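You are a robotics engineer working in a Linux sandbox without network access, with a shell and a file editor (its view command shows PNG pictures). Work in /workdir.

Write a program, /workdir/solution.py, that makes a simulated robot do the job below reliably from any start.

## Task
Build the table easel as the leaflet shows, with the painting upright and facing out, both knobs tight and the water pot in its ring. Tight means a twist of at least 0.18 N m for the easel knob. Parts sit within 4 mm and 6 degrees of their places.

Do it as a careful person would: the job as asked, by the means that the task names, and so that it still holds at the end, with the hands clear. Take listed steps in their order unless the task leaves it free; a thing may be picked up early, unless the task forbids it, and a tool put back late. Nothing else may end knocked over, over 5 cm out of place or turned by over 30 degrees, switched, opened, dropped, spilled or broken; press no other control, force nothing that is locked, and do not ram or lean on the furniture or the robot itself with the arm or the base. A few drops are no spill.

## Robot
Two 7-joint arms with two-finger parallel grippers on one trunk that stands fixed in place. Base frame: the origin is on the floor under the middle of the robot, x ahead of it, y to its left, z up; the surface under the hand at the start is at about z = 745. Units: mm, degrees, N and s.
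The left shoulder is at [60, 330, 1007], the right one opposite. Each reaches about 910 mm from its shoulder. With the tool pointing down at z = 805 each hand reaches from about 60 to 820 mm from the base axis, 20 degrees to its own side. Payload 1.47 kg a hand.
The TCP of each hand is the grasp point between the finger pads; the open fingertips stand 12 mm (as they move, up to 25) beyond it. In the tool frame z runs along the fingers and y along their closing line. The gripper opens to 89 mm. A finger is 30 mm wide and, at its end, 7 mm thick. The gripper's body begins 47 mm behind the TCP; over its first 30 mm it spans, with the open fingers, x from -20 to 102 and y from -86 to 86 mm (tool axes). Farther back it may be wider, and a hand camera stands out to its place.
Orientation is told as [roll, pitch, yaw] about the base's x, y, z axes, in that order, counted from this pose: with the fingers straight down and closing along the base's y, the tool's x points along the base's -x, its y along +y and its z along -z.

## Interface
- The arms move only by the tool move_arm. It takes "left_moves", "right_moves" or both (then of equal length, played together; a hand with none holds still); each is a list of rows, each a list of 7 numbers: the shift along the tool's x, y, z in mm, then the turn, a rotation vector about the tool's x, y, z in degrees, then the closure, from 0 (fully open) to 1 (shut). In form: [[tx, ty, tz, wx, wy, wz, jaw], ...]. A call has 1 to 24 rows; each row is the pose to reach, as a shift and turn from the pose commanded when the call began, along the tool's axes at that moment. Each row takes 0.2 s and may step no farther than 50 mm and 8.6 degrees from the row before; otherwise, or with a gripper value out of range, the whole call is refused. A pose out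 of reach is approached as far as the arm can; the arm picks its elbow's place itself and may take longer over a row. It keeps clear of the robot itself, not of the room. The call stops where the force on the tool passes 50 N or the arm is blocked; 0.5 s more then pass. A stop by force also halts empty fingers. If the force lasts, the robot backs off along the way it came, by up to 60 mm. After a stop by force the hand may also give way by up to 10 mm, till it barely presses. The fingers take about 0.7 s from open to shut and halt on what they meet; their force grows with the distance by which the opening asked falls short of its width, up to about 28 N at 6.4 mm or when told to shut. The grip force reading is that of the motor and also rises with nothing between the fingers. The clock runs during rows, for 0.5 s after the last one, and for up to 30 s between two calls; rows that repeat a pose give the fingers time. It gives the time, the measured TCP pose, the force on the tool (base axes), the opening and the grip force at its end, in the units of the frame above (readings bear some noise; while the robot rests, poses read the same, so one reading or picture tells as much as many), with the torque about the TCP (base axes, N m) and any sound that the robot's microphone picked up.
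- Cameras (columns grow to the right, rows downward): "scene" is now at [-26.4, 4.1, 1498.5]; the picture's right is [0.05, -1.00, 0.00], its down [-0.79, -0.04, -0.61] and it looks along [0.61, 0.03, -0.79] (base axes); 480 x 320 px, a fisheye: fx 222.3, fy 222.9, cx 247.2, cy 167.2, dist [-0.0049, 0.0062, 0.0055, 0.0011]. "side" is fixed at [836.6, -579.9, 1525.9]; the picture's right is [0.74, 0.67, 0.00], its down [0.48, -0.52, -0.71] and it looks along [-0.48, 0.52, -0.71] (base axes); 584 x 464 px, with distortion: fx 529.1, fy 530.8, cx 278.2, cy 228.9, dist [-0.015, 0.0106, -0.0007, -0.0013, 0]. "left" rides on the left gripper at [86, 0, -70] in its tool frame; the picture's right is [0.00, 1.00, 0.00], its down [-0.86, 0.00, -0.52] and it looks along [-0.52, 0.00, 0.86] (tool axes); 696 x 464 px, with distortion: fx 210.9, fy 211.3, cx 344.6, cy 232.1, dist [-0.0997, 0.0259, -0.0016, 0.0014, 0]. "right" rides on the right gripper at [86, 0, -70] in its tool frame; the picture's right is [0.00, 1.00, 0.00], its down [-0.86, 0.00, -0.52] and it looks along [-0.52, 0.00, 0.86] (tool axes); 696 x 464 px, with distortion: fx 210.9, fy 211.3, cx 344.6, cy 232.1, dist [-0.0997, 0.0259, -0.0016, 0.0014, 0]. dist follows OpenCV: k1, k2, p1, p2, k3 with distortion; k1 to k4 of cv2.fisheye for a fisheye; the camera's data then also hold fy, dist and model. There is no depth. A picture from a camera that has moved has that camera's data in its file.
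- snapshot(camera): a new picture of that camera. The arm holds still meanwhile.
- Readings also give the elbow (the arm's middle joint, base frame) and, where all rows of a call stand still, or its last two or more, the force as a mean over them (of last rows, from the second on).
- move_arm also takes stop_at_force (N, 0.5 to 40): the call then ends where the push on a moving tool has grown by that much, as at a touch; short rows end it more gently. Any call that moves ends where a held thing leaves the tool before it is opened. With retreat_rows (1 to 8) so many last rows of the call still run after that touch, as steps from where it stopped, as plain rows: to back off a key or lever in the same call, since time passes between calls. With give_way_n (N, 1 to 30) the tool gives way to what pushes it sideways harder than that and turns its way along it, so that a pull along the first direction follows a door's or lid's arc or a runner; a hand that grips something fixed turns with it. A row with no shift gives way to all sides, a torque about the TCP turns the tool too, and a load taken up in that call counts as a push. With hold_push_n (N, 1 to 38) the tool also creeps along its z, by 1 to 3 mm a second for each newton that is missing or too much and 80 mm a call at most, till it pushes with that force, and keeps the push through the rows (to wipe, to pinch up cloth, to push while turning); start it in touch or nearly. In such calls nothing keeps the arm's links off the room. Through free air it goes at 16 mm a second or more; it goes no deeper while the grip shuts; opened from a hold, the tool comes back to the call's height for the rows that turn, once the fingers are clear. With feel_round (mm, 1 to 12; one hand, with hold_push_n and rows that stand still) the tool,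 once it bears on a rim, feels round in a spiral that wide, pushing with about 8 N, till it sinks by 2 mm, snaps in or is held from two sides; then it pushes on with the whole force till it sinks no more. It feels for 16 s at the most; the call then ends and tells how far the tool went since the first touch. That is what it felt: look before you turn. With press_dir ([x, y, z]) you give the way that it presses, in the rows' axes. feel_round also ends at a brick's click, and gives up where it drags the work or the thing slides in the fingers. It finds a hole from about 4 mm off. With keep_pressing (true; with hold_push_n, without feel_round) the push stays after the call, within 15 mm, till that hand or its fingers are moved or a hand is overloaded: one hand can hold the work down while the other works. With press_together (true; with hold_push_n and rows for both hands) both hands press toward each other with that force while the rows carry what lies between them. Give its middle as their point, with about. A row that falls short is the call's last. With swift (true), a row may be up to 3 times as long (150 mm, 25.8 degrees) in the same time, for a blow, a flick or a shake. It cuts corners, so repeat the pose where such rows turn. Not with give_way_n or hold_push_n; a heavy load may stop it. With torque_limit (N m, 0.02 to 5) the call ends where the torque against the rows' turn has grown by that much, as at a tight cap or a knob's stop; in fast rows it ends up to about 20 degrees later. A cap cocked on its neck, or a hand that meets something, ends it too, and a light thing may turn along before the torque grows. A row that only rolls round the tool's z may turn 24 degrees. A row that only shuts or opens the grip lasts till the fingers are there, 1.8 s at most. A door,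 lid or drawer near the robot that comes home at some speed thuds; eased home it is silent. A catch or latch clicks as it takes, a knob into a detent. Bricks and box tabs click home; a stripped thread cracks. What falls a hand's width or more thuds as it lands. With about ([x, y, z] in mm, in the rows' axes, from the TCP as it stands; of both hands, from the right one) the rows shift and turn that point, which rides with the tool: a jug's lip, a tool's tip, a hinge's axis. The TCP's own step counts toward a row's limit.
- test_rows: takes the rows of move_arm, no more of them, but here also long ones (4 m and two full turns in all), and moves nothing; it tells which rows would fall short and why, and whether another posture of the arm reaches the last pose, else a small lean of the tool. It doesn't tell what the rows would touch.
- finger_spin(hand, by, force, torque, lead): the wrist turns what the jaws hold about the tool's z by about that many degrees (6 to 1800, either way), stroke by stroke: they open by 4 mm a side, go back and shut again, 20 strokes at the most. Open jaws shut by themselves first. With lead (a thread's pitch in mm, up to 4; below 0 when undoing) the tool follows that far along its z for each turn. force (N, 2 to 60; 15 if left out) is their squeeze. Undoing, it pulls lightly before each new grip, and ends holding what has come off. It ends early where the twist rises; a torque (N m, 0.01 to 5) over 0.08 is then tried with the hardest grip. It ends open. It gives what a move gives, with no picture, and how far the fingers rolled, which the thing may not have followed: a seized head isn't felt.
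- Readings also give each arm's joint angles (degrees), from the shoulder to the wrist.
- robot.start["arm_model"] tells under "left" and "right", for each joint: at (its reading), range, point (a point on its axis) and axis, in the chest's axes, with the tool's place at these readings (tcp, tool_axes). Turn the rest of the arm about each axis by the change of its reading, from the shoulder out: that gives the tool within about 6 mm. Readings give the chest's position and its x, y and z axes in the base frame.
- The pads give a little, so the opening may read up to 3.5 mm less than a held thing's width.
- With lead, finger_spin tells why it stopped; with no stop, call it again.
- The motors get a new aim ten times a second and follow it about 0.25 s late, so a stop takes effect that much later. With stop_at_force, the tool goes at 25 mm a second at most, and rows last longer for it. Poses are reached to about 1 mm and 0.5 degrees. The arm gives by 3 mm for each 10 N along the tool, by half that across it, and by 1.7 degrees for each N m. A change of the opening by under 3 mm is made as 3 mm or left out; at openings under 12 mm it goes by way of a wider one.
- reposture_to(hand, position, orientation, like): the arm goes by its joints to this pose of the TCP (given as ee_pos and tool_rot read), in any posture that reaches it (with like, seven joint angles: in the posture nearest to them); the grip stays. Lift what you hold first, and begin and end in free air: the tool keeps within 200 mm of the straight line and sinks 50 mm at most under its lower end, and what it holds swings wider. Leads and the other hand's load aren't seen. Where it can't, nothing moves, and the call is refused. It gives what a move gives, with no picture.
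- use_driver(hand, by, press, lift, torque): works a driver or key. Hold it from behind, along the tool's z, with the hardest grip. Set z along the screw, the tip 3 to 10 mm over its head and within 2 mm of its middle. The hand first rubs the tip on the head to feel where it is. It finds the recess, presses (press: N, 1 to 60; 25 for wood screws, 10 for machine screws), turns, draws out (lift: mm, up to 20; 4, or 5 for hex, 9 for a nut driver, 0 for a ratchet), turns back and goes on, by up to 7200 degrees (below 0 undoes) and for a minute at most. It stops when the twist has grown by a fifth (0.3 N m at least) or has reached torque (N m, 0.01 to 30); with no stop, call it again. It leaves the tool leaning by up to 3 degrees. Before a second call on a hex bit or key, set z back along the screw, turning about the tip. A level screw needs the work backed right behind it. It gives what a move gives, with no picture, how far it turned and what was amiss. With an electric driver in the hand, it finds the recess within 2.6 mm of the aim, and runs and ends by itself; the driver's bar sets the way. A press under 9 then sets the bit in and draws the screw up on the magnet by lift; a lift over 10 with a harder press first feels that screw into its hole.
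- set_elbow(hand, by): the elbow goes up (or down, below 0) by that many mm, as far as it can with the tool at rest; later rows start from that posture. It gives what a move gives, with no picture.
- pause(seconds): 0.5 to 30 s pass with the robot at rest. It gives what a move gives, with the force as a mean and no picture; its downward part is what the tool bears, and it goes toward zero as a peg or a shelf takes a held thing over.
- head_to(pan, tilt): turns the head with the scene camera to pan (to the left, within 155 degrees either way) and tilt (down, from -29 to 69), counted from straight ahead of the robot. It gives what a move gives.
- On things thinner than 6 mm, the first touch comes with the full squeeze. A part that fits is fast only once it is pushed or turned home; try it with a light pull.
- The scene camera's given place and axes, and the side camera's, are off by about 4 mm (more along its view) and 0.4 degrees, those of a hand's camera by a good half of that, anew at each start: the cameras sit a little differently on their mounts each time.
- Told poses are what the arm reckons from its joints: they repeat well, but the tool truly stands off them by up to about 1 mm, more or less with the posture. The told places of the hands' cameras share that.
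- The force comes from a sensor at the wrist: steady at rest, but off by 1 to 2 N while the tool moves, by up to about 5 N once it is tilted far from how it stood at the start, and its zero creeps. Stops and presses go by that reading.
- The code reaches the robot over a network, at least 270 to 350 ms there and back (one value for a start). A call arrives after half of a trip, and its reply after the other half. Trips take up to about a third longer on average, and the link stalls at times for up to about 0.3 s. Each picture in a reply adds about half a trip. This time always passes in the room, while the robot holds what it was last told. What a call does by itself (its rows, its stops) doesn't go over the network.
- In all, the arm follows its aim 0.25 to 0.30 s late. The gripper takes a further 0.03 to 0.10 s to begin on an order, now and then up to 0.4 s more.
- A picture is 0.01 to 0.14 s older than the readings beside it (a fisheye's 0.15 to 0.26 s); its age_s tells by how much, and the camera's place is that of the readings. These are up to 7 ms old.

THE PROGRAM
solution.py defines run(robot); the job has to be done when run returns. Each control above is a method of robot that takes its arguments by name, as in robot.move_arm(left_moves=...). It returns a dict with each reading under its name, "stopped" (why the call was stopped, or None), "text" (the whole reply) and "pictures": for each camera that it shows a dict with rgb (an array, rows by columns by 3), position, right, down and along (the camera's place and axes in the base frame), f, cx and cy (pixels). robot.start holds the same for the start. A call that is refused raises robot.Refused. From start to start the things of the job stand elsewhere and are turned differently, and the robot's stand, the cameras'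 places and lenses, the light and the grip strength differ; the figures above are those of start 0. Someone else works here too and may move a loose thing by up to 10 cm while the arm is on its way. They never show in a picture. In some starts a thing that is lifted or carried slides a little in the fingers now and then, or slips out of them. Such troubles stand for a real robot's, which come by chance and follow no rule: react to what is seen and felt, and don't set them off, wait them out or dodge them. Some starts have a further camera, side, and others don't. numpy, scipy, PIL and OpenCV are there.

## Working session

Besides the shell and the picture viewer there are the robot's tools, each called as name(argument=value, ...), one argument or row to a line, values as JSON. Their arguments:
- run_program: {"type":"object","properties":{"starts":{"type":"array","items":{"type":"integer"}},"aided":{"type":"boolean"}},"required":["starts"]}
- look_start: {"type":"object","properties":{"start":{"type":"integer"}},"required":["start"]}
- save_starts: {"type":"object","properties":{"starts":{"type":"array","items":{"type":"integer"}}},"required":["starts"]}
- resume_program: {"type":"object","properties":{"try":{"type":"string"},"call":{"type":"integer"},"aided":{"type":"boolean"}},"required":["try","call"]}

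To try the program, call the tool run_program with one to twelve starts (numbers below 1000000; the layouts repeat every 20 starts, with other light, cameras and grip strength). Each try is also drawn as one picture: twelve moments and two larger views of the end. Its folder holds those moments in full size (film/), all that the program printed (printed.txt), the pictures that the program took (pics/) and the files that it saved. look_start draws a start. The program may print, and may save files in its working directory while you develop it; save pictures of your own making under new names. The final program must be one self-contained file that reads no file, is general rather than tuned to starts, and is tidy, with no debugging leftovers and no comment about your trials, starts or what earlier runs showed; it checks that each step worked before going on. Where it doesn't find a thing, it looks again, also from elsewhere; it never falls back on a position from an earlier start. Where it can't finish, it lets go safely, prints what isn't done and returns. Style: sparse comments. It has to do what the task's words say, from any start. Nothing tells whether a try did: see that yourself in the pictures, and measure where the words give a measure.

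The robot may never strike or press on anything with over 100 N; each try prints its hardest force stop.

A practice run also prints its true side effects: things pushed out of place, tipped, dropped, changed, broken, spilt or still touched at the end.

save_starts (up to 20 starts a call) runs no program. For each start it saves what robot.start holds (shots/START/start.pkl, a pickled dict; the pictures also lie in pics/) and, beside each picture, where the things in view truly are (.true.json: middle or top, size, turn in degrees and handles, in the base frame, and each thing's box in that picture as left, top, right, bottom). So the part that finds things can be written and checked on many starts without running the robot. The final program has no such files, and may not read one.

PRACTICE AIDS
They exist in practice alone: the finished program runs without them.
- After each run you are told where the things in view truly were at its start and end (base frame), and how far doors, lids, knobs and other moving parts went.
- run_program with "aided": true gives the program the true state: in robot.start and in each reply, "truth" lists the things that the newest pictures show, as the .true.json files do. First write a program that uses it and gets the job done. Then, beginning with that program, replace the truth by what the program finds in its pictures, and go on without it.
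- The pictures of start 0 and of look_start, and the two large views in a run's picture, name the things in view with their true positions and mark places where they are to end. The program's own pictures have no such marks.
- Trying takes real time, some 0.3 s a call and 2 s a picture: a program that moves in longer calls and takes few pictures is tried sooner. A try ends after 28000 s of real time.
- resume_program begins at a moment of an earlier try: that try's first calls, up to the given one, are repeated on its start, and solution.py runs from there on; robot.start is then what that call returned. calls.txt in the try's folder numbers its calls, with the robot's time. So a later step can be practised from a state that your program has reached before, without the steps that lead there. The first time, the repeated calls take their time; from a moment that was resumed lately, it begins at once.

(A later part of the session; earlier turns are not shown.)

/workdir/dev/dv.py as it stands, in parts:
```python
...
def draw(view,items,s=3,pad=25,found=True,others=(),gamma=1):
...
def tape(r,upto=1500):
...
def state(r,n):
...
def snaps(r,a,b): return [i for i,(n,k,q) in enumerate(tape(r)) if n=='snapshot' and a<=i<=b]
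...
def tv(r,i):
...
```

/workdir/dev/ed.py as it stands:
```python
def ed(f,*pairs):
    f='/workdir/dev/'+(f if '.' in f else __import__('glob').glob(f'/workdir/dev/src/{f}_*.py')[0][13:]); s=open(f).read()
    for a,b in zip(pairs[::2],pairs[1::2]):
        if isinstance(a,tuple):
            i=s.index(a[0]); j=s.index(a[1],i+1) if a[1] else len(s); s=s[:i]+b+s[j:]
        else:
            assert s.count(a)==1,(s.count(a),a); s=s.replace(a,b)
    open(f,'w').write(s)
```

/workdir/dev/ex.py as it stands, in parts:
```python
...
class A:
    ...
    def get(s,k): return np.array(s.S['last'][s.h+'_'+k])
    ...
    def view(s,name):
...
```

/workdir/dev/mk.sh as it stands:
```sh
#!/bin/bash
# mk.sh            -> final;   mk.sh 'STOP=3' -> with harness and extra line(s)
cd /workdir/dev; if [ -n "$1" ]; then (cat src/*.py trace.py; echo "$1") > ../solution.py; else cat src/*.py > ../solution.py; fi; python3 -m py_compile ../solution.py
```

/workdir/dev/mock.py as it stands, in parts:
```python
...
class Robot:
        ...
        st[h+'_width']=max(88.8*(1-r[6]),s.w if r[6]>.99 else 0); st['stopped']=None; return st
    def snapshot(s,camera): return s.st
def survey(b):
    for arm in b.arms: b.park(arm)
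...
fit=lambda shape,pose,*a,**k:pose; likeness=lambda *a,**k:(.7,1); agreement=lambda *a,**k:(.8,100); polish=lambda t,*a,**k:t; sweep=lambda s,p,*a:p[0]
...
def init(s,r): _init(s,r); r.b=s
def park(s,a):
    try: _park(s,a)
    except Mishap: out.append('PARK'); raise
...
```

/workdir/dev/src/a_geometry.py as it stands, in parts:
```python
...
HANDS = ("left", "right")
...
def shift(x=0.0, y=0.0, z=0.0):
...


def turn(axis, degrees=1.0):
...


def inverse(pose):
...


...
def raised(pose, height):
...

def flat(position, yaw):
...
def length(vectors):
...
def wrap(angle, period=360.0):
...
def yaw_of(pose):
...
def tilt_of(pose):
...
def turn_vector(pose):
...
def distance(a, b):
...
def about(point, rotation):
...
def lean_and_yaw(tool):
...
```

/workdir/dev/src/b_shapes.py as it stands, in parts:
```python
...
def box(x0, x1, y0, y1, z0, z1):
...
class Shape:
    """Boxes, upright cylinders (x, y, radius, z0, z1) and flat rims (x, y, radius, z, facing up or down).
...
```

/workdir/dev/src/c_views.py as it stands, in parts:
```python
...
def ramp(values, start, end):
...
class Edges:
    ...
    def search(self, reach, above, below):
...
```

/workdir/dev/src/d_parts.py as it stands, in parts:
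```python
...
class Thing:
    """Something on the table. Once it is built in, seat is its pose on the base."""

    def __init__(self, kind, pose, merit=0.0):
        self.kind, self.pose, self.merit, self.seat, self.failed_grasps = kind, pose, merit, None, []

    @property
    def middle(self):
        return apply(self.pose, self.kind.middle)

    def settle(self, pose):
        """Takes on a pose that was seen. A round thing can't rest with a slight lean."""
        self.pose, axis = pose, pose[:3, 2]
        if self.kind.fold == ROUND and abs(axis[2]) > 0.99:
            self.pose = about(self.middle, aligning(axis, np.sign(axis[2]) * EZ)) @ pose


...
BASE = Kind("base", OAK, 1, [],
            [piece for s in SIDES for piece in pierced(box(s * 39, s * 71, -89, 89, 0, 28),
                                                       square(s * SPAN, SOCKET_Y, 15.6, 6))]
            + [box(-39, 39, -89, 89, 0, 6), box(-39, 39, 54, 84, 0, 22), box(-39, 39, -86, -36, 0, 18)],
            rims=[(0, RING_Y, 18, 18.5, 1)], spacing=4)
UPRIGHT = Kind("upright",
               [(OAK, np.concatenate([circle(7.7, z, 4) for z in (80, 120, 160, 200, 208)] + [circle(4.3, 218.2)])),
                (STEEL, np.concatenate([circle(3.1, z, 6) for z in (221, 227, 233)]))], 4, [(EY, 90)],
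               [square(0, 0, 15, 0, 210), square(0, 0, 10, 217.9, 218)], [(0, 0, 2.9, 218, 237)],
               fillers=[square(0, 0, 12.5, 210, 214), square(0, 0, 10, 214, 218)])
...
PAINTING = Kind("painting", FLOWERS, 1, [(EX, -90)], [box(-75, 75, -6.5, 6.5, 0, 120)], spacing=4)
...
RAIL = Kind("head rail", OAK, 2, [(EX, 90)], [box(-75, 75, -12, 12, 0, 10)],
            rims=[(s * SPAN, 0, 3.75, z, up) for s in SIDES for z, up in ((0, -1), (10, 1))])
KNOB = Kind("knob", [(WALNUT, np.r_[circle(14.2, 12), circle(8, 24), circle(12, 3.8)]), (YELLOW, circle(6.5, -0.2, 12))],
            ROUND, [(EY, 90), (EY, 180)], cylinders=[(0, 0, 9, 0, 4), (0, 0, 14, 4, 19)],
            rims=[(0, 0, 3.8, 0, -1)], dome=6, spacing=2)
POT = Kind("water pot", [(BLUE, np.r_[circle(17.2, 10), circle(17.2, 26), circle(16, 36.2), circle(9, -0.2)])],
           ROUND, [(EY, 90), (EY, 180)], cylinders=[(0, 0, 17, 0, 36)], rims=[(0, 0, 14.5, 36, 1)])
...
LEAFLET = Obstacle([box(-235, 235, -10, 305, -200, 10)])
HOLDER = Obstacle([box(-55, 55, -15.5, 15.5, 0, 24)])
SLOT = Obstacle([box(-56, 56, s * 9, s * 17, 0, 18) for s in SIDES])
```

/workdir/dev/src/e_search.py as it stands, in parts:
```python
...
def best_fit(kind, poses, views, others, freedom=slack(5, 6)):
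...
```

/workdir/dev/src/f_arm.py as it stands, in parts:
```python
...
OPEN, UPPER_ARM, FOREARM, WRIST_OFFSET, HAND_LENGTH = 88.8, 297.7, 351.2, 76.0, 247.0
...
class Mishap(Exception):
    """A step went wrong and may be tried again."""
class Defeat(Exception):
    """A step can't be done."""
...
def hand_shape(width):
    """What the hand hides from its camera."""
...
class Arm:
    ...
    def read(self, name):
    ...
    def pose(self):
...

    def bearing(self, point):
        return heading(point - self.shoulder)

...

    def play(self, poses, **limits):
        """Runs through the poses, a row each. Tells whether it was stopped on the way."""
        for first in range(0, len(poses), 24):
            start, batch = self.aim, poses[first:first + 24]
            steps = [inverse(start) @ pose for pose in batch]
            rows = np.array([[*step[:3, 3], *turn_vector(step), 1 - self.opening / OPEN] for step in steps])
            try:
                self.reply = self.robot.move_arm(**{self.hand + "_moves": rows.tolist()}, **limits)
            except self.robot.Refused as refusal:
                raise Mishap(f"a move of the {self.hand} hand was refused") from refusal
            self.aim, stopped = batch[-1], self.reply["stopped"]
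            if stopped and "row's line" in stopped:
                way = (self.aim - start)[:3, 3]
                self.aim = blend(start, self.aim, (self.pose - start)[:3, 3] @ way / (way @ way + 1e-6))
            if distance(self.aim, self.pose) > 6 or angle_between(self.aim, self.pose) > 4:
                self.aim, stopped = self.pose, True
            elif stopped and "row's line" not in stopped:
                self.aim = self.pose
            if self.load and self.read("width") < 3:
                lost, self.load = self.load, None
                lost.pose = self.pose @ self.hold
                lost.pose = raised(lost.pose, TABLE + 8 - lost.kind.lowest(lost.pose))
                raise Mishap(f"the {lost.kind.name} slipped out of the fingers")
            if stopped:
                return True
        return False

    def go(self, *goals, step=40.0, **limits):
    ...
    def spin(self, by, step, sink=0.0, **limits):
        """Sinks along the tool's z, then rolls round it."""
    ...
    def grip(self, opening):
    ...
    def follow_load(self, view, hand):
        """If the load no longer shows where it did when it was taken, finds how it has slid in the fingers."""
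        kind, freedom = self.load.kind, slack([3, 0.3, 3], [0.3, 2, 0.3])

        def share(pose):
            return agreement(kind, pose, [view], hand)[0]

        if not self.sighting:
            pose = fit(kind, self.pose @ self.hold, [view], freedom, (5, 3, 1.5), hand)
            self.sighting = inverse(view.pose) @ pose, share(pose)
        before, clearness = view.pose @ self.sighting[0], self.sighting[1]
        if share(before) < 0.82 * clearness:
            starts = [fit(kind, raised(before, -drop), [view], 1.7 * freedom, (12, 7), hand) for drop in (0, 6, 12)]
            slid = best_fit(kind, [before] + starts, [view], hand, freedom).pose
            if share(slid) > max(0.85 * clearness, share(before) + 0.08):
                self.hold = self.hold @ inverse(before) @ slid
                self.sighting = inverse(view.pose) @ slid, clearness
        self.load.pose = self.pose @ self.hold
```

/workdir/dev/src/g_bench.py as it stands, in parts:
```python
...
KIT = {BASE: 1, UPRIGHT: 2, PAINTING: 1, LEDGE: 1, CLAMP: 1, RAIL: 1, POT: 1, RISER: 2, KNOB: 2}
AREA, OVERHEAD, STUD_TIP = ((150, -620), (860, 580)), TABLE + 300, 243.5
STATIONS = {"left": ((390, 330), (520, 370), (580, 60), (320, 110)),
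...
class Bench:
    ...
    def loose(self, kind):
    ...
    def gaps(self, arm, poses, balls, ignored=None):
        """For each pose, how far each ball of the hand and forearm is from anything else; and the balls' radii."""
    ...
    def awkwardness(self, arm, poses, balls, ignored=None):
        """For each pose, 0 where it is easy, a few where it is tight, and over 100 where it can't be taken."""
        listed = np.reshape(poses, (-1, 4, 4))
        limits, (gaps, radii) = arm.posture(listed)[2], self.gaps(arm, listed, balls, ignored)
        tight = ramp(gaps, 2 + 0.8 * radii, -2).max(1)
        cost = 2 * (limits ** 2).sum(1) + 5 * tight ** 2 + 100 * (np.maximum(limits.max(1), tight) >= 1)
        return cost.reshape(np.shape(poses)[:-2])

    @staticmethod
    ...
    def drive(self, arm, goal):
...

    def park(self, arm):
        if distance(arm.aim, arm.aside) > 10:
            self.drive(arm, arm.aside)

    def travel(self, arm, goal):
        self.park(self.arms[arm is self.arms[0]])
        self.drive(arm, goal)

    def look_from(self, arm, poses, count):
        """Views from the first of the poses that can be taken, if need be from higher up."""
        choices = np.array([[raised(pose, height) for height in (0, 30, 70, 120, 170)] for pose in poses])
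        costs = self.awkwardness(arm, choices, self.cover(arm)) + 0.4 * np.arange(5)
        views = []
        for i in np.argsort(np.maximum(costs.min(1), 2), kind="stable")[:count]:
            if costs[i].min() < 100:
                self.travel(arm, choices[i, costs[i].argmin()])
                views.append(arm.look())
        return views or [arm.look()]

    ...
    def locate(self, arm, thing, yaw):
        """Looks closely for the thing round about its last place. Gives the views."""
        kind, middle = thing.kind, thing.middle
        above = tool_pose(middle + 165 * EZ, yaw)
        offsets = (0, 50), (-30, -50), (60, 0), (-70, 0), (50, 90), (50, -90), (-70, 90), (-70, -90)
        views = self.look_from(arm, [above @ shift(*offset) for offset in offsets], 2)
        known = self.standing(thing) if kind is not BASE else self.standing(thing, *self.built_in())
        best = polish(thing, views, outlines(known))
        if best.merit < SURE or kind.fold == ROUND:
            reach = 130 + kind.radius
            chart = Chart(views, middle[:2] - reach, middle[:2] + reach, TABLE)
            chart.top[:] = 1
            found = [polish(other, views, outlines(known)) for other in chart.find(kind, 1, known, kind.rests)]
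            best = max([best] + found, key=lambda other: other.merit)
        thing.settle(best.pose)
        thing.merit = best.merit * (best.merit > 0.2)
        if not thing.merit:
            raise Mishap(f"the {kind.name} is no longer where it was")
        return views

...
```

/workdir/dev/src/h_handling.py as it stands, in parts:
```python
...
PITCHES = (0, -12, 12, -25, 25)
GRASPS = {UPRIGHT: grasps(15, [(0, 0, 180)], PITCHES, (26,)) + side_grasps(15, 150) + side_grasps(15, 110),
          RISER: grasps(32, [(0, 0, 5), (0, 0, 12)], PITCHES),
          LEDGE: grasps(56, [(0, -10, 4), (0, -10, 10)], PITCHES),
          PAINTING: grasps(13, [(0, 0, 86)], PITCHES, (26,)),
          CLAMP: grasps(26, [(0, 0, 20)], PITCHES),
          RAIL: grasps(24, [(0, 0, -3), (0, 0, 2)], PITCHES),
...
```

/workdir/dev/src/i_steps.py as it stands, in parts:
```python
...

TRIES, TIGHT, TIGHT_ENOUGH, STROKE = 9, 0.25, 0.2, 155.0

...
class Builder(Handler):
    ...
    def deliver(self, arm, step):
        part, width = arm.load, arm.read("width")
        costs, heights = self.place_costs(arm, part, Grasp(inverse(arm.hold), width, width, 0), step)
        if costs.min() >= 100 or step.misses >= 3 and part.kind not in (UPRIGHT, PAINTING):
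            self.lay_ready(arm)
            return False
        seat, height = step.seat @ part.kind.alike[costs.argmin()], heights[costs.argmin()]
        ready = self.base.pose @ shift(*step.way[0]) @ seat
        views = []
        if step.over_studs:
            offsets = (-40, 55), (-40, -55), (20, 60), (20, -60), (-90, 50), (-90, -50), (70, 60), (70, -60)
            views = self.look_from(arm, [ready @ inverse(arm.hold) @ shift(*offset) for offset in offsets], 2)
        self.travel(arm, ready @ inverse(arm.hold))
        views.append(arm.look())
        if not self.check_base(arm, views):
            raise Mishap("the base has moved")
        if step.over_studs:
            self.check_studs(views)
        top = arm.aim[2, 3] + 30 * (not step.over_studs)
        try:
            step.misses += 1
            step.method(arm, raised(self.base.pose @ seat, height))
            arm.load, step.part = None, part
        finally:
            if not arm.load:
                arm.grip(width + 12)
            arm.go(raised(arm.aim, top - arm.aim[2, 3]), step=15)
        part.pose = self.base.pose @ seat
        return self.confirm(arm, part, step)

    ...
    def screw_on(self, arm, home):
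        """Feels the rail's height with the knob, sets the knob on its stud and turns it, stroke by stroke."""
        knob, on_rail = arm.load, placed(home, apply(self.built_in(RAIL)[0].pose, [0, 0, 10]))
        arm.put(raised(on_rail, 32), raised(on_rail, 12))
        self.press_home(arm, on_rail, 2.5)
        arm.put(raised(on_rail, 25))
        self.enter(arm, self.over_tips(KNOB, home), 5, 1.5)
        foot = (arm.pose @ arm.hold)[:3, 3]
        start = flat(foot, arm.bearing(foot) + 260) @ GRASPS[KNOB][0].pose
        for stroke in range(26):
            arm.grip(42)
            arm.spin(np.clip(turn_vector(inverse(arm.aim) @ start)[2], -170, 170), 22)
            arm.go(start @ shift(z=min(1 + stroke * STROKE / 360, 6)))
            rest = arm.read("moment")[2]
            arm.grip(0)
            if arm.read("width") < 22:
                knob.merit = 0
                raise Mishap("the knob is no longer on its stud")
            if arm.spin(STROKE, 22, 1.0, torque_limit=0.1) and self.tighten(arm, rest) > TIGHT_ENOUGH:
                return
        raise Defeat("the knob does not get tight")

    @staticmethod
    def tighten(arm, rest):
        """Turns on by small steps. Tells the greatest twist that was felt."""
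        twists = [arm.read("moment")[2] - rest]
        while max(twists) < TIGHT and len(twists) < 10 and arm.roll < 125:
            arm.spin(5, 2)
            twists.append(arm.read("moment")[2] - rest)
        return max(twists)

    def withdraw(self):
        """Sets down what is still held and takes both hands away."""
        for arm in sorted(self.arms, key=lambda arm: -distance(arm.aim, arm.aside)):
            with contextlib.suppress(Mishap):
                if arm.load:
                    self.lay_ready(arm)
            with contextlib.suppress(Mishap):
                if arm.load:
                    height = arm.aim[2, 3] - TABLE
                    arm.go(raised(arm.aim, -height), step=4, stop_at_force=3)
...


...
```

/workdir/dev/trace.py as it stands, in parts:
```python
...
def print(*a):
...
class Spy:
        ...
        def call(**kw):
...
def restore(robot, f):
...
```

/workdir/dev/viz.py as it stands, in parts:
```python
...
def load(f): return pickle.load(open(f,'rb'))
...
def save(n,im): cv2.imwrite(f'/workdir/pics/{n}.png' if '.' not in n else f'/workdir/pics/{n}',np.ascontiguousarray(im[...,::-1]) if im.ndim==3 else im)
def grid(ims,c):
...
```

```bash
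cd /workdir/dev; cat > t11.py <<'E'
from dv import *
m=tape('16_20')[0][2]['arm_model']; print(np.array(m['right']['axis'][0]),np.array(m['left']['axis'][0]))
for s in (20,22,23,27,31,36,39):
  T=tape(f'16_{s}')
  for h in HANDS:
    J=np.array([[i,*q[h+'_joint angles']] for i,(n,k,q) in enumerate(T) if h+'_moves' in k])
    print(s,h[0],np.int32(J[:,[1,3,5]].min(0)),np.int32(J[:,[1,3,5]].max(0)),'short',sum('short by' in q['text'] for n,k,q in T if h+'_moves' in k),end=' ')
    if (s,h) in((20,'right'),(23,'left')): print('\n',*[f'{int(j[0])}:{int(j[1])},{int(j[2])},{int(j[3])}' for j in J[::7]])
  print(); tape.cache_clear()
E
python3 t11.py; ./lg 16_20 104 114 mM | cut -c1-120 | head -0; python3 - <<'E'
import sys; sys.path.insert(0,'/workdir/dev')
from dv import *
b=state('16_20',3); H=[p for p in b.parts if p.kind.__class__ is Obstacle][1]; print(H.pose[:3,3],yaw_of(H.pose))
S=Shape([box(-55,55,-15.5,15.5,0,24)])
ims=[draw(tv('16_20',i),[(S,H.pose)],420,50) for i in snaps('16_20',115,121)]
save('ov',grid(ims,3))
E
```

```text
[0. 0. 1.] [ 0.  0. -1.]
20 l [  -8 -106  -54] [168  12  37] short 0 20 r [  1 -96 -87] [175  28  37] short 25 
 3:11,-52,-29 24:18,9,22 192:56,3,-47 202:75,9,-37 211:42,-47,-45 222:113,-11,-74 232:92,24,-68 271:94,-78,-81 282:145,-50,-76 289:152,-71,-63 296:139,-44,-72 303:152,-72,-62 310:152,-72,-62 317:139,-46,-72 324:152,-73,-62 331:140,-48,-71 338:153,-74,-62 345:153,-74,-62 352:140,-49,-71 359:139,-47,-72 370:44,-96,-68 381:152,-46,-85 389:154,-64,-74 396:154,-64,-74 403:149,-42,-90 410:154,-65,-74 417:149,-44,-89 424:154,-66,-73 431:154,-66,-73 438:149,-45,-88 445:154,-66,-73 452:149,-46,-87 459:150,-45,-88 467:175,-54,-89 478:77,-75,-79 487:175,-60,-90 494:175,-62,-90 501:175,-63,-90 508:175,-63,-91

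22 l [-24 -48 -44] [70 25 23] short 0 22 r [-101  -35  -28] [36 41 92] short 78 
23 l [  -9 -118  -87] [175  13  41] short 19 
 1:0,-49,-21 33:39,38,-9 47:25,17,-22 57:44,13,-10 66:23,7,-24 77:54,16,-36 85:58,20,-36 97:41,28,-34 108:53,27,-23 118:38,12,-56 128:53,36,-40 138:64,20,-45 150:107,-54,-98 161:159,-44,-98 223:97,-79,-64 233:175,-43,-118 243:154,-32,-108 392:175,-58,-93 401:175,-59,-92 410:173,-61,-88 419:175,-60,-89
23 r [ -7 -47 -77] [91 39 32] short 0 
27 l [-86 -38 -34] [ 45 123  47] short 0 27 r [ -33 -131  -80] [142  36  46] short 0 
31 l [   6 -110  -78] [156  -2  11] short 0 31 r [-12 -76 -39] [101  48  54] short 0 
36 l [-45 -55 -36] [85 48 22] short 0 36 r [-109  -46  -45] [ 71 141  61] short 0 
39 l [ -4 -78 -40] [89  8 35] short 0 39 r [-89 -37 -31] [40 41 89] short 78 
[526.1  254.56 753.  ] 90.85752417934722bash: ./lg: No such file or directory
```

View /workdir/pics/ov.png

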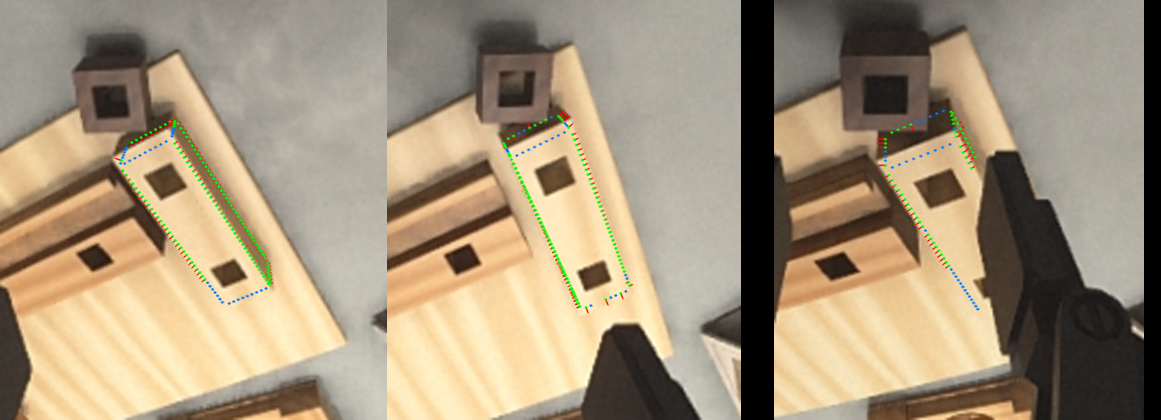

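```bash
cd /workdir; n=$(grep STUDS runs/016_start39/log.txt | tail -1 | sed 's/\[\([0-9]*\).*/\1/'); ./lg 16_39 $n $((n+18)) fj | cut -c1-150; cd dev; cat > t11.py <<E
from dv import *
import re
for r in ('16_39','16_22'):
  o=[(i,re.search(r'\(row.*?degrees\)',q['text'])[0],np.int32(q['right_joint angles']),q['right_elbow']) for i,(n,k,q) in enumerate(tape(r)) if 'short by' in q.get('text','')]
  print(*o[:3],sep='\n')
E
python3 t11.py
```

```text
259 HELD 0.71/0.52 TRUE d[-0.7 0.9 -2.2] y-116 t0
259 BASE True [0 0.8 -0.1][0 0 0.2] 0.76 325 TRUE d[-0.7 -0.3 0.1] y89 t0
259 STUDS [55.4 13.9] [-54.7 15] 0.55 5 0.44 29
260 r 3 [390.1 52.9 1019.8] [-0.1 -0.1 118.5] F [0.6 0.9 -0.6] Mz -0.02 w 28 J [-3 72 113] 
261 r 16 {2.5} [390.8 53.2 1005.7] [-0.1 -0.1 118.5] F [0.6 0.4 0.5] Mz -0.02 w 28 J [-3 70 113] TOUCH
262 r 1 [390.7 53.1 1031.1] [0 -0.1 118.5] F [0.8 0.6 -0.4] Mz -0.03 w 28 J [-3 74 112] 
263 r 3 [387.8 -2.6 1027.1] [-0.1 -0.1 118.5] F [0.7 0.5 0] Mz -0.02 w 28 J [1 72 105] 
264 r 8 {2.5} [388 -2 1012] [-0.1 -0.1 118.5] F [0.3 0.7 -1.1] Mz -0.02 w 28 J [1 70 105] 
265 r 1 [388 -2 1012.3] [-0.2 -0.1 118.5] F [0.2 0.5 0] Mz -0.02 w 42 J [1 70 105] 
266 r 9 [387.8 -1.8 1012.4] [-0.1 0.1 -4.2] F [0.6 0.6 -0.1] Mz -0.03 w 42 J [88 140 175] 
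267 r 7 [387.7 -1.9 1012.4] [-0.1 0.1 -4.2] F [0.7 0.8 -0.3] Mz -0.03 w 42 J [88 140 175] 
268 r 1 [387.7 -2.3 1012.4] [-0.1 0 -4.2] F [0.5 0.4 2.1] Mz -0.03 w 27.6 J [88 140 175] 
269 r 9 {T0.1} [387.6 -2.3 1012.4] [-0.1 0 -4.2] F [0.1 0.8 4.1] Mz -0.03 w 27.6 J [88 140 175] 
270 r 1 [387.6 -2.3 1012.4] [-0.1 0.1 -4.2] F [0.3 0.9 -0.4] Mz -0.03 w 42.4 J [88 140 175] 
271 r 4 [387.6 -2.3 1012.5] [-0.1 0.1 -4.2] F [0.5 0.7 -0.1] Mz -0.03 w 42.4 J [88 140 175] 
272 r 7 [387.6 -2.3 1012.5] [-0.1 0.1 -4.2] F [0.1 0.8 -0.2] Mz -0.03 w 42.4 J [88 140 175] 
273 r 1 [387.6 -2.3 1012.5] [-0.1 0.1 -4.2] F [0.2 0.9 -0.2] Mz -0.03 w 27.6 J [88 140 175] 
274 r 9 {T0.1} [387.6 -2.3 1012.4] [-0.1 0 -4.2] F [0.4 0.8 2.3] Mz -0.03 w 27.6 J [88 140 175] 
275 r 1 [387.8 -2.4 1011.5] [-0.1 0 -4.2] F [0.4 1.1 0.1] Mz -0.02 w 42.4 J [88 140 175] 
276 r 4 [387.8 -2.4 1011.5] [-0.1 0 -4.2] F [0.4 1 0.1] Mz -0.02 w 42.4 J [88 140 175] 
277 r 7 [387.8 -2.4 1011.5] [-0.1 0 -4.2] F [0.1 0.9 0] Mz -0.02 w 42.4 J [88 140 175] 
(266, '(row 7: joint 7 at its end (1 is at the shoulder); short by 0.0 mm and 5.0 degrees)', array([ -88, -100,   40,  104,   88,  140,  175], dtype=int32), [87.0, -34.1, 993.9])
(267, '(row 1: joint 7 at its end (1 is at the shoulder); short by 0.0 mm and 7.0 degrees)', array([ -88, -100,   40,  104,   88,  140,  175], dtype=int32), [86.0, -34.1, 995.0])
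(269, '(row 2: joint 7 at its end (1 is at the shoulder); short by 0.0 mm and 19.0 degrees)', array([ -88, -100,   40,  104,   88,  140,  175], dtype=int32), [86.0, -34.0, 993.9])
(269, '(row 8: joint 7 at its end (1 is at the shoulder); short by 1.0 mm and 22.0 degrees)', array([ -98, -101,   39,  105,   88,  141,  175], dtype=int32), [138.1, -42.8, 989.1])
(270, '(row 1: joint 7 at its end (1 is at the shoulder); short by 0.0 mm and 7.0 degrees)', array([ -98, -101,   39,  105,   88,  141,  175], dtype=int32), [136.9, -43.2, 990.0])
(272, '(row 2: joint 7 at its end (1 is at the shoulder); short by 1.0 mm and 19.0 degrees)', array([ -98, -101,   39,  105,   88,  141,  175], dtype=int32), [136.9, -43.2, 990.0])
```

```bash
cd /workdir; ./lg 16_27 346 425 mM | grep -v PLAN | cut -c1-130;  ./lg 16_27 354 355 | cut -c1-220; ./lg 16_31 343 360 m | cut -c1-130; grep -h ACCEPT runs/016*/log.txt | sed 's/.*ACCEPT? //; s/TRUE.*//; s/  */ /g; s/merits //' | awk '{gsub(/[\[\]t]/,""); if ($1*$1>2.5||$2*$2>2.5||$3*$3>4||$4>2.5||$5<0.4||$6>1.1*$5) print}' | tr '\n' '|'
```

```text
347 LOCATE [-0.7 -0.2 -1.2] knob [492.7 -422.6 756.2] y5.7 t0 m0.79 TRUE d[-0.3 -0.6 -0.8] y52 t0
353 HELD 0.55/0.55 TRUE d[-0.2 0.6 -0.3] y52 t0
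355 !! Held up: the knob slipped out of the fingers.
359 LOCATE [-153 68.5 -8] knob [338 -157.8 757.5] y80 t91.6 m0.25 TRUE d[-243 -80.8 -231.5] y85 t0
361 !! Held up: the knob hasd.
365 LOCATE [-124.4 -133.2 25.4] knob [214.1 -291.1 782.7] y-165.1 t91 m0.29 TRUE d[-253.9 220.9 25.7] y-55 t180
369 !! Held up: the knob hasd.
373 LOCATE [8.7 -135.1 -32.8] knob [222.7 -425.9 749.9] y43 t0 m0.28 TRUE d[-245.3 86.1 -7.1] y-55 t180
376 !! Held up: the knob hasd.
380 LOCATE [-69.9 -133.3 51.2] knob [152.8 -559.3 801] y-0.1 t28.4 m0.40 TRUE d[-315.2 -47.3 44] y-55 t180
382 !! Held up: the knob hasd.
386 LOCATE [26 -2.1 -7.6] knob [178.8 -561.4 793.2] y0.4 t28.9 m0.00 TRUE d[-289.2 -49.4 36.2] y-55 t180
386 !! Held up: the knob is no longer where it was.
405 STOCK knob [468.4 -510.8 757.7] y-179.7 t177.7 m0.54 TRUE d[0.4 1.2 0.7] y-55 t180
409 LOCATE [-0.8 -2 -1.9] knob [467.6 -512.7 755.8] y-152.8 t180 m0.81 TRUE d[-0.4 -0.7 -1.2] y-55 t180
415 HELD 0.50/0.50 TRUE d[-0.7 0.1 -1.6] y-55 t180
418 HELD 0.62/0.50 TRUE d[0.6 -0.6 -0.9] y82 t179
354 r 4 [492.5 -422.7 819.7] [0.1 -0.2 155.9] w 27.6 
355 r 16 [491.2 -226.5 913.9] [-0.1 0.2 139.5] w 0 stopped in row 7 (right hand): the held thing left the tool; the commanded pose is now the measured one
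355 !! Held up: the knob slipped out of the fingers.
355 PLAN 0.3 right g0 [-0.1 -0.2 0 139.5] True
343 LOCATE [0 -0.2 0.2] knob [435.4 -315.2 756] y-31.5 t0 m0.80 TRUE d[0.4 0.8 -1] y-41 t0
343 PLAN 0.4 right g0 [0 0 0 73.5] True
347 r 12 {5} [435.9 -315.7 773.9] [-0.2 0.2 73.3] w 47.7 
350 !! Held up: the fingers missed the knob.
350 PLAN 0.4 right g0 [0 0 0 -91.5] True
355 LOCATE [-55.8 -26.6 -0.1] knob [379.6 -341.8 755.7] y-0.5 t0 m0.86 TRUE d[-0.4 0.2 -1.3] y-40 t0
355 PLAN 0.5 right g0 [0 0 0 119.5] True
359 r 12 {5} [379.6 -341.2 774.7] [0 0 119.6] w 48 
-0.7 0.4 -0.6 0.2 0.27 0.29 | 0.8 1.3 -1.7 0.0 0.26 0.27 |-0.5 -0.1 -1.6 0.3 0.32 0.32 |-0.5 -1.1 0.6 2.6 0.81 0.82 | 1.4 -0.4 -1.2 0.4 0.31 0.33 | 0.8 -0. 1.  2.6 0.80 0.81 |-0.1 0. -0.9 0.0 0.38 0.39 |-0.4 -0.3 0.  0.3 0.64 0.75 |-0.3 -0.4 -1.6 0.3 0.30 0.31 |-0.2 -0.4 0.7 2.7 0.85 0.86 |-0. 1.8 -0.3 0.0 0.72 0.74 | 0.1 0.2 -2.2 0.3 0.30 0.30 | 0.3 -0.2 0.2 0.4 0.30 0.30 |-0.4 1.8 0.5 0.0 0.61 0.64 | 0.9 0.5 -0.3 0.5 0.34 0.34 | 0.2 -0.8 0.5 2.6 0.83 0.83 |
```

```bash
cd /workdir; python3 - <<'E'
import re,glob,collections,numpy as np
M=collections.defaultdict(list);S=collections.defaultdict(list)
for f in glob.glob('runs/016*/log.txt'):
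    for l in open(f):
        m=re.search(r'(LOCATE \[.*?\]|STOCK) ([a-z ]+) \[.* m(\S+) TRUE d\[(.*?)\]',l)
        if m:
            e=np.linalg.norm(np.array(m[4].split(),float)); (M if m[1][0]=='L' else S)[m[2]].append((float(m[3]),round(e)))
for D in M,S:
  for k,v in D.items(): print(k,*[f'{int(100*a)}'+(f'({b})' if b>2 else '') for a,b in sorted(v) if D is M or b>4 or a<.45])
  print()
E
for s in 20 22 23 27 31 36 39; do awk '/=== STEP/{if(n)printf "%s:%d/%d ",n,c,t; n=substr($6,1,2);c=0;t=0} /stop_a/{c++} /TOUCH/{t++} END{print n":"c"/"t}' runs/016_start$s/log.txt; done; for s in 20 23 27 31 36; do ./lg 16_$s 200 600 f | awk '/torque grew/{p=1} /ACCEPT/{if(p)print "";p=0} p&&/Mz/{for(i=1;i<NF;i++)if($i=="Mz")printf "%s ",$(i+1)}'; done
```

```text
upright 44 48 53 53 54 54 55 56 56 57 59 61 61 63 66 67
riser 66 67 69 72 72 75 75 75 76 77 77 78 80 80 82 82
ledge 71 71 72 73 73 74 76
painting 22(4) 30 30 31 33 34 34
clamp bar 73 76 77 80 81 83 85
head rail 57(3) 60(4) 61 61 63 64 64(3)
knob 0(296) 25(345) 28(260) 28(338) 40(322) 56 72 73 74 74 75 78 78 78 78 78 78 78 78 78 78 79 80 81 81 82 82 85 86 86
water pot 34 38 45 47

base 35 43(4) 44(4) 44(6) 53(5)
upright 23(4) 23(17) 25(3) 25(7) 25(9) 25(9) 25(10) 25(11) 26(44) 27(8) 27(15) 28(7) 32(11) 34(9) 35 35(10) 35(12) 36 37(8) 37(35) 39(3) 39(8) 39(11) 40(9) 40(9) 42(7) 47(8) 49(5) 56(9) 57(10) 62(9)
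painting 21(6) 26(3) 26(5) 31 31(3) 32(6) 35(5) 36(3) 36(6) 39 39(4) 39(8) 40(3)
ledge
clamp bar
head rail
water pot 23 32(3) 32(3) 33(3) 38 39 39(3) 40
riser 28(12)
knob

up:4/2 up:4/2 ri:3/0 ri:5/2 le:3/0 pa:3/1 cl:4/1 he:3/1 kn:3/1 kn:3/1 wa:3/1
up:4/2 up:4/2 ri:3/0 ri:3/0 le:3/0 pa:3/1 cl:4/1 he:3/1 kn:3/1
up:4/2 up:4/2 ri:3/0 ri:3/0 le:3/0 pa:4/2 cl:4/1 he:3/1 kn:4/2 kn:3/1
up:4/1 up:4/2 ri:3/0 ri:3/0 le:3/0 pa:3/1 cl:4/1 he:3/1 kn:3/1 kn:6/2 wa:3/1
up:4/2 up:4/2 ri:3/0 ri:3/0 le:3/0 pa:3/1 cl:4/1 he:3/1 kn:3/1 kn:4/1 wa:3/2
up:4/2 up:4/2 ri:3/0 ri:3/0 le:3/0 pa:3/1 cl:4/1 he:4/2 kn:3/1 kn:5/2 wa:3/1
up:4/2 up:4/2 ri:3/0 ri:3/0 le:3/0 pa:3/1 cl:4/1 he:3/1 kn:3/1
-0.05 0.11 0.19 0.2 0.21 -0.01 -0.02 -0.01 
-0.12 0.17 0.09 0.09 0.09 0.2 0.19 -0.01 -0.01 -0.01 -0.01 -0.02 -0.01 
0.02 0.22 0.22 0.21 0.23 0.19 0.13 0.09 0.1 0.17 0.01 0.02 0.01 
-0.07 0.11 0.18 0.24 0.28 0.02 0.01 0.02 
-0.07 0.16 0.13 0.1 0.11 0.21 0.26 0.02 0.01 0.01 
-0.13 0.2 0.3 0.01 0 0.03 
-0.05 0.11 0.2 0.12 0.12 0.11 0.21 0.27 0.01 0.01 0.01 
0.03 0.08 0.1 0.1 0.21 0.23 0.22 0.24 0.24 0.17 0 0 0.01 
-0.09 0.13 0.19 0.23 0.23 0.22 0.21 0.14 0.09 0.06 0 0 0 
```

```bash
cd /workdir/dev; cat > t11.py <<E
from dv import *
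import re
for r in ('16_20','16_23','16_36','16_27'):
  T=tape(r); 
  print(r,[(i,q.get('sound')) for i,(n,k,q) in enumerate(T) if q.get('sound')],set(T[50][2])-{'text'} if r=='16_20' else '')
  for i,(n,k,q) in enumerate(T):
    if 'torque grew' in (q.get('stopped') or ''):
      h='left' if 'left_moves' in k else 'right'; j=i-1; print(' strokes',sum('torque_limit' in k for _,k,_ in T[i-90:i+1]),'grip',q[h+'_grip_force'])
      while T[j][2][h+'_width']<35:
        q=T[j][2]; print('%d:%.2f/%.1f/%d,%d'%(q[h+'_tool_rot'][2],q[h+'_moment'][2],q[h+'_width'],length(np.array(q[h+'_wrist_force'][:2])),q[h+'_wrist_force'][2]),end=' '); j+=1
      print()
  tape.cache_clear()
E
python3 t11.py
```

```text
16_20 [] {'right_moment', "left joints allow a turn about the tool's z of", 'right_wrist_force', 'right_width', 'left_wrist_force', 'right_elbow', 'chest position', 'head pan, tilt', 'right_joint angles', 'left_moment', 'chest axes', 'right_grip_force', 'left_ee_pos', 'left_joint angles', 't', 'left_grip_force', 'left_elbow', 'pictures', 'stopped', 'left_tool_rot', 'truth', 'left_width', 'right_tool_rot', 'right_ee_pos'}
 strokes 14 grip 21.0
-56:-0.01/27.6/0,0 151:-0.05/27.6/1,0 147:0.11/27.6/0,0 142:0.19/27.6/0,0 137:0.20/27.6/0,0 132:0.21/27.6/1,0 
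 strokes 14 grip 20.8
-65:-0.01/28.0/1,0 144:-0.12/28.0/1,0 140:0.17/28.0/0,0 134:0.09/28.0/0,0 130:0.09/27.6/0,0 124:0.09/27.6/0,0 120:0.20/27.6/0,0 115:0.19/27.6/0,0 
16_23 [] 
 strokes 14 grip 21.6
-68:0.01/27.6/0,0 137:0.02/27.6/0,0 133:0.22/27.6/0,0 128:0.22/27.6/1,0 123:0.21/27.6/0,0 118:0.23/27.6/1,0 113:0.19/28.0/0,0 108:0.13/28.0/0,0 103:0.09/27.6/0,0 98:0.10/27.6/0,0 93:0.17/27.6/0,0 
16_36 [] 
 strokes 14 grip 25.7
-76:0.01/28.1/0,0 130:0.03/28.1/0,0 125:0.08/27.6/0,0 120:0.10/27.6/0,0 115:0.10/27.6/0,0 110:0.21/27.6/0,0 105:0.23/27.6/0,0 100:0.22/27.6/0,0 95:0.24/27.6/0,0 90:0.24/27.6/0,0 85:0.17/28.1/0,0 
 strokes 14 grip 25.9
-141:0.00/27.6/0,0 64:-0.09/27.6/0,0 59:0.13/27.6/0,0 54:0.19/27.6/0,0 49:0.23/27.6/0,0 44:0.23/27.6/0,0 39:0.22/27.6/0,0 34:0.21/28.1/0,0 29:0.14/28.1/0,0 24:0.09/28.1/1,0 19:0.06/27.6/0,0 
16_27 [] 
 strokes 14 grip 27.9
-74:0.02/27.6/0,0 139:-0.07/27.6/0,1 134:0.11/27.6/0,0 129:0.18/27.6/0,0 124:0.24/27.6/0,0 119:0.28/27.6/0,0 
 strokes 14 grip 27.9
-64:0.02/28.1/0,0 149:-0.07/28.1/0,0 145:0.16/28.1/0,0 140:0.13/28.1/0,0 134:0.10/27.6/0,0 130:0.11/27.6/0,0 125:0.21/27.6/0,0 120:0.26/27.6/0,0 
```

```bash
cd /workdir/dev
cat > x1.py <<'E'
def _run(robot):
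    b = restore(robot, '/workdir/runs/016_start20/state9.pkl'); arm = b.arms[1]; arm.reply = robot.start; arm.aim = arm.pose; arm.opening = 42
    def kn():
        T = robot.snapshot(camera='right')['truth']; f = lambda n: min([t for t in T if t['name'].endswith(n)] or [{'yaw': 0, 'centre': [0, 0, 0]}], key=lambda t: length(np.array(t['centre'][:2]) - [498, -33]))['yaw']
        return '%d/%d' % (f('knob'), f('upright'))
    o = []
    def note(s=''): o.append('%s%d:%.2f:%s' % (s, lean_and_yaw(arm.pose)[3], arm.read('moment')[2], kn()))
    start = arm.aim
    arm.grip(0); note(); arm.spin(100, 10); note()
    for i in range(12): arm.spin(5, 2); note()
    for step in (2, 5):
      for lim in (0.2, 0.22, 0.24, 0.26, 0.29):
        arm.grip(42); arm.spin(turn_vector(inverse(arm.aim) @ start)[2], 22); arm.go(start); arm.grip(0)
        s = arm.spin(94, step * 2, torque_limit=lim); note('\n%d %.2f %s ' % (step * 2, lim, s))
    arm.grip(42); note('\n')
    builtins.print(*o)
E
./mk.sh "$(cat x1.py)"
```

```text
(no output)
```

resume_program(
  try="016_start20",
  call=455,
  aided=true,
)

```text
start 20: the program ran to its end; ended at 979 s after 92 calls; force stops 0; side effects: none; picture: runs/017_start20/film.png
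truly, at the start (base frame, mm): easel base middle [444.0, -14.0, 759.0], turned 176.0 degrees; easel upright middle [525.0, 290.0, 872.0], turned -90.0 degrees; riser block middle [524.0, 339.0, 764.0], turned -116.0 degrees; easel upright middle [525.0, 220.0, 872.0], turned -90.0 degrees; riser block middle [500.0, 145.0, 764.0], turned -39.0 degrees; canvas ledge middle [408.0, 277.0, 765.0], turned -180.0 degrees; flower painting middle [520.0, -260.0, 813.0], turned -90.0 degrees; clamp bar middle [403.0, -378.0, 767.0], turned 86.0 degrees; head rail middle [290.0, 221.0, 766.0], turned -90.0 degrees; blue water pot middle [367.0, -207.0, 771.0], turned 101.0 degrees; easel knob middle [489.0, -377.0, 765.0], turned -10.0 degrees; easel knob middle [272.0, -422.0, 757.0], turned -166.0 degrees; easel parts board middle [410.0, 221.0, 761.0], turned -90.0 degrees; easel fittings board middle [410.0, -260.0, 758.0], turned -90.0 degrees; easel leaflet middle [706.0, -83.0, 878.0], turned -82.0 degrees
truly, at the end (base frame, mm): easel base middle [445.0, -13.0, 759.0], turned 175.0 degrees; easel upright middle [498.0, -33.0, 870.0], turned -6.0 degrees; riser block middle [498.0, -32.0, 784.0], turned 85.0 degrees; easel upright middle [389.0, -23.0, 870.0], turned -6.0 degrees; riser block middle [389.0, -23.0, 784.0], turned 85.0 degrees; canvas ledge middle [444.0, -18.0, 807.0], turned 175.0 degrees; flower painting middle [448.0, -5.0, 867.0], turned 175.0 degrees; clamp bar middle [445.0, -14.0, 937.0], turned 175.0 degrees; head rail middle [444.0, -28.0, 972.0], turned 176.0 degrees; blue water pot middle [367.0, -207.0, 771.0], turned 101.0 degrees; easel knob middle [389.0, -24.0, 989.0], turned -4.0 degrees; easel knob middle [498.0, -33.0,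 989.0], turned -176.0 degrees; easel leaflet middle [706.0, -83.0, 878.0], turned -82.0 degrees; easel fittings board middle [410.0, -260.0, 758.0], turned -90.0 degrees; easel parts board middle [402.0, 222.0, 761.0], turned -89.0 degrees
-65:-0.01:-15/-6 -166:0.01:-116/-6 -170:0.02:-120/-6 -175:0.01:-126/-6 179:0.02:-131/-6 174:0.02:-136/-6 169:0.03:-141/-6 164:0.03:-146/-6 159:0.04:-151/-6 154:0.03:-156/-6 149:0.10:-160/-6 144:0.16:-165/-6 139:0.13:-167/-6 134:0.06:-167/-6 
4 0.20 True -68:-0.13:-170/-6 
4 0.22 True -67:-0.01:-171/-6 
4 0.24 True -69:-0.10:-171/-6 
4 0.26 False -159:0.09:-173/-6 
4 0.29 False -159:0.08:-173/-6 
10 0.20 True -69:-0.11:-174/-6 
10 0.22 True -68:-0.05:-174/-6 
10 0.24 True -70:-0.09:-174/-6 
10 0.26 True -70:-0.07:-175/-6 
10 0.29 False -159:0.08:-176/-6 
-160:-0.01:-176/-6
steps 0
```

```bash
cd /workdir/dev
cat > p1.py <<'E'
from ed import ed
ed('d','box(-55, 55, -15.5, 15.5, 0, 24)','box(-60, 60, -17.5, 17.5, 0, 25)')
ed('f',('    def play(self','            self.aim, stopped'),'''    def call(self, control, **arguments):
        try:
            self.reply = control(**arguments)
        except self.robot.Refused as refusal:
            raise Mishap(f"a move of the {self.hand} arm was refused") from refusal

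    def raise_elbow(self):
        if abs(self.read("joint angles")[2]) > 20:
            with contextlib.suppress(Mishap):
                self.call(self.robot.set_elbow, hand=self.hand, by=300)

    def play(self, poses, **limits):
        """Runs through the poses, a row each. Tells whether it was stopped on the way."""
        for first in range(0, len(poses), 24):
            start, batch = self.aim, poses[first:first + 24]
            steps = [inverse(start) @ pose for pose in batch]
            rows = np.array([[*step[:3, 3], *turn_vector(step), 1 - self.opening / OPEN] for step in steps])
            self.call(self.robot.move_arm, **{self.hand + "_moves": rows.tolist()}, **limits)
''','''    def bearing(self''','''    @property
    def wound_up(self):
        """Whether the elbow has swung so far that the first joint is near its end."""
        return abs(self.read("joint angles")[0]) > 140

    def bearing(self''',
('        if share(before) < 0.82','        self.load.pose = self.pose @ self.hold\n'),'''        for doubt, drops, pivots in ((0.82, (0, 6, 12), (0,)), (0.5, range(0, 60, 7), (0, -6, 6, -12, 12, -20, 20))):
            if share(before) < doubt * clearness:
                starts = [about(self.pose[:3, 3], turn(self.pose[:3, 1], pivot)) @ raised(before, -drop)
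                          for drop in drops for pivot in pivots]
                starts = [fit(kind, start, [view], 1.7 * freedom, (12, 7), hand) for start in starts]
                slid = best_fit(kind, [before] + starts, [view], hand, freedom).pose
                if share(slid) > max(0.8 * clearness, share(before) + 0.1):
                    self.hold = self.hold @ inverse(before) @ slid
                    self.sighting = inverse(view.pose) @ slid, clearness
                    break
''')
ed('g','''        tight = ramp(gaps, 2 + 0.8 * radii, -2).max(1)
        cost = 2 * (limits ** 2).sum(1) + 5 * tight ** 2 + 100 * (np.maximum(limits.max(1), tight) >= 1)
''','''        tight = ramp(gaps, 2 + 0.8 * radii, -2).max(1)
        cost = (2 * (limits ** 2).sum(1) + 5 * tight ** 2 + 8 * ramp(gaps.min(1), 1, -2)
                + 100 * (np.maximum(limits.max(1), tight) >= 1))
''',('    def park','    def look_from'),'''    def park(self, arm):
        if distance(arm.aim, arm.aside) > 10:
            self.drive(arm, arm.aside)
            arm.raise_elbow()

    def travel(self, arm, goal):
        self.park(self.arms[arm is self.arms[0]])
        for _ in range(2):
            if arm.wound_up:
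                self.park(arm)
            self.drive(arm, goal)
            if not arm.wound_up:
                break

''','''        thing.settle(best.pose)
        thing.merit = best.merit * (best.merit > 0.2)
        if not thing.merit:
            raise Mishap(f"the {kind.name} is no longer where it was")
''','''        thing.merit = best.merit * (best.merit > LEAST_MERIT.get(kind, 0.44))
        if not thing.merit:
            raise Mishap(f"the {kind.name} is no longer where it was")
        thing.settle(best.pose)
''','AREA, OVERHEAD','LEAST_MERIT = {PAINTING: 0.16, POT: 0.22, UPRIGHT: 0.28, BASE: 0.35, RAIL: 0.38}\nAREA, OVERHEAD')
ed('h','[(0, 0, 5), (0, 0, 12)], PITCHES','[(0, 0, 5), (0, 0, 12), (9, 0, 5)], PITCHES')
ed('i','TRIES, TIGHT, TIGHT_ENOUGH, STROKE = 9, 0.25, 0.2, 155.0','TRIES, TIGHT, STROKE = 9, 0.18, 155.0',
'''        if costs.min() >= 100 or step.misses >= 3 and part.kind not in (UPRIGHT, PAINTING):
''','''        ill_held = abs(width - GRASPS[part.kind][0].width) > 4 or step.misses >= 2 and part.kind is not PAINTING
        if costs.min() >= 100 or ill_held:
''','''        if step.over_studs:
            self.check_studs''','''        if abs(arm.read("width") - width) > 3:
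            raise Mishap(f"the {part.kind.name} has slid in the fingers")
        if step.over_studs:
            self.check_studs''',
('        start = flat(foot','    def withdraw'),'''        start = flat(foot, arm.bearing(foot) + 260) @ GRASPS[KNOB][0].pose
        wanted = TIGHT + 0.045
        for stroke in range(26):
            arm.grip(42)
            back = -80 - arm.roll
            arm.spin(np.clip(back + wrap(turn_vector(inverse(arm.aim) @ start)[2] - back), -170, 170), 22)
            arm.go(start @ shift(z=min(1 + stroke * STROKE / 360, 6)))
            rest = arm.read("moment")[2]
            arm.grip(0)
            if arm.read("width") < 22:
                knob.merit = 0
                raise Mishap("the knob is no longer on its stud")
            if arm.spin(STROKE, 22, 1.0, torque_limit=0.1):
                if self.tighten(arm, rest) > wanted:
                    return
                wanted = TIGHT + 0.005
        raise Defeat("the knob does not get tight")

    @staticmethod
    def tighten(arm, rest):
        """Turns on by small steps, over which the fingers may slip. Tells the greatest twist that was felt."""
        twists = [arm.read("moment")[2] - rest]
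        while max(twists) < TIGHT + 0.065 and len(twists) < 12 and arm.roll < 150:
            arm.spin(4.5, 2)
            twists.append(arm.read("moment")[2] - rest)
        return max(twists)

''')
ed('mock.py','    def snapshot(s,camera): return s.st','    def snapshot(s,camera): return s.st\n    def set_elbow(s,**k): return s.st')
E
python3 p1.py; cat > t11.py <<'E'
from dv import *
r='16_25'; b=state(r,1); arm=b.arms[0]; T=tape(r)
def at(i): arm.reply=[q for _,_,q in T[:i] if 'left_ee_pos' in q][-1]; v=tv(r,i); v.blockers=[]; t0=time.time(); arm.follow_load(v,[(hand_shape(arm.read('width')),arm.pose)]); print(i,time.time()-t0,arm.load.middle,tilt_of(arm.load.pose),[(t['centre'],t['tilt']) for t in v.truth if 'upright' in t['name']]); return draw(v,[(UPRIGHT,arm.load.pose)],500,40)
arm.load=b.loose(UPRIGHT)[0]; arm.hold=inverse(GRASPS[UPRIGHT][0].pose); arm.sighting=None
save('ov',grid([at(i) for i in snaps(r,73,112)],4))
E
python3 t11.py
```

```text
73 0.014966726303100586 [624.3  240.7  872.32] 0.19999999999981224 [([625.0, 240.0, 872.0], 0), ([535.0, -130.0, 870.0], 0)]
76 1.3414978981018066 [548.53   2.7  869.75] 11.934466725862093 [([549.0, 2.0, 870.0], 12), ([535.0, -130.0, 870.0], 0)]
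94 0.10851359367370605 [549.59   0.2  871.45] 10.828584446442687 [([548.0, -1.0, 872.0], 11), ([535.0, -130.0, 870.0], 0)]
112 0.10733318328857422 [549.18   3.01 871.75] 11.878070856989684 [([548.0, 1.0, 874.0], 12), ([535.0, -130.0, 870.0], 0)]
```

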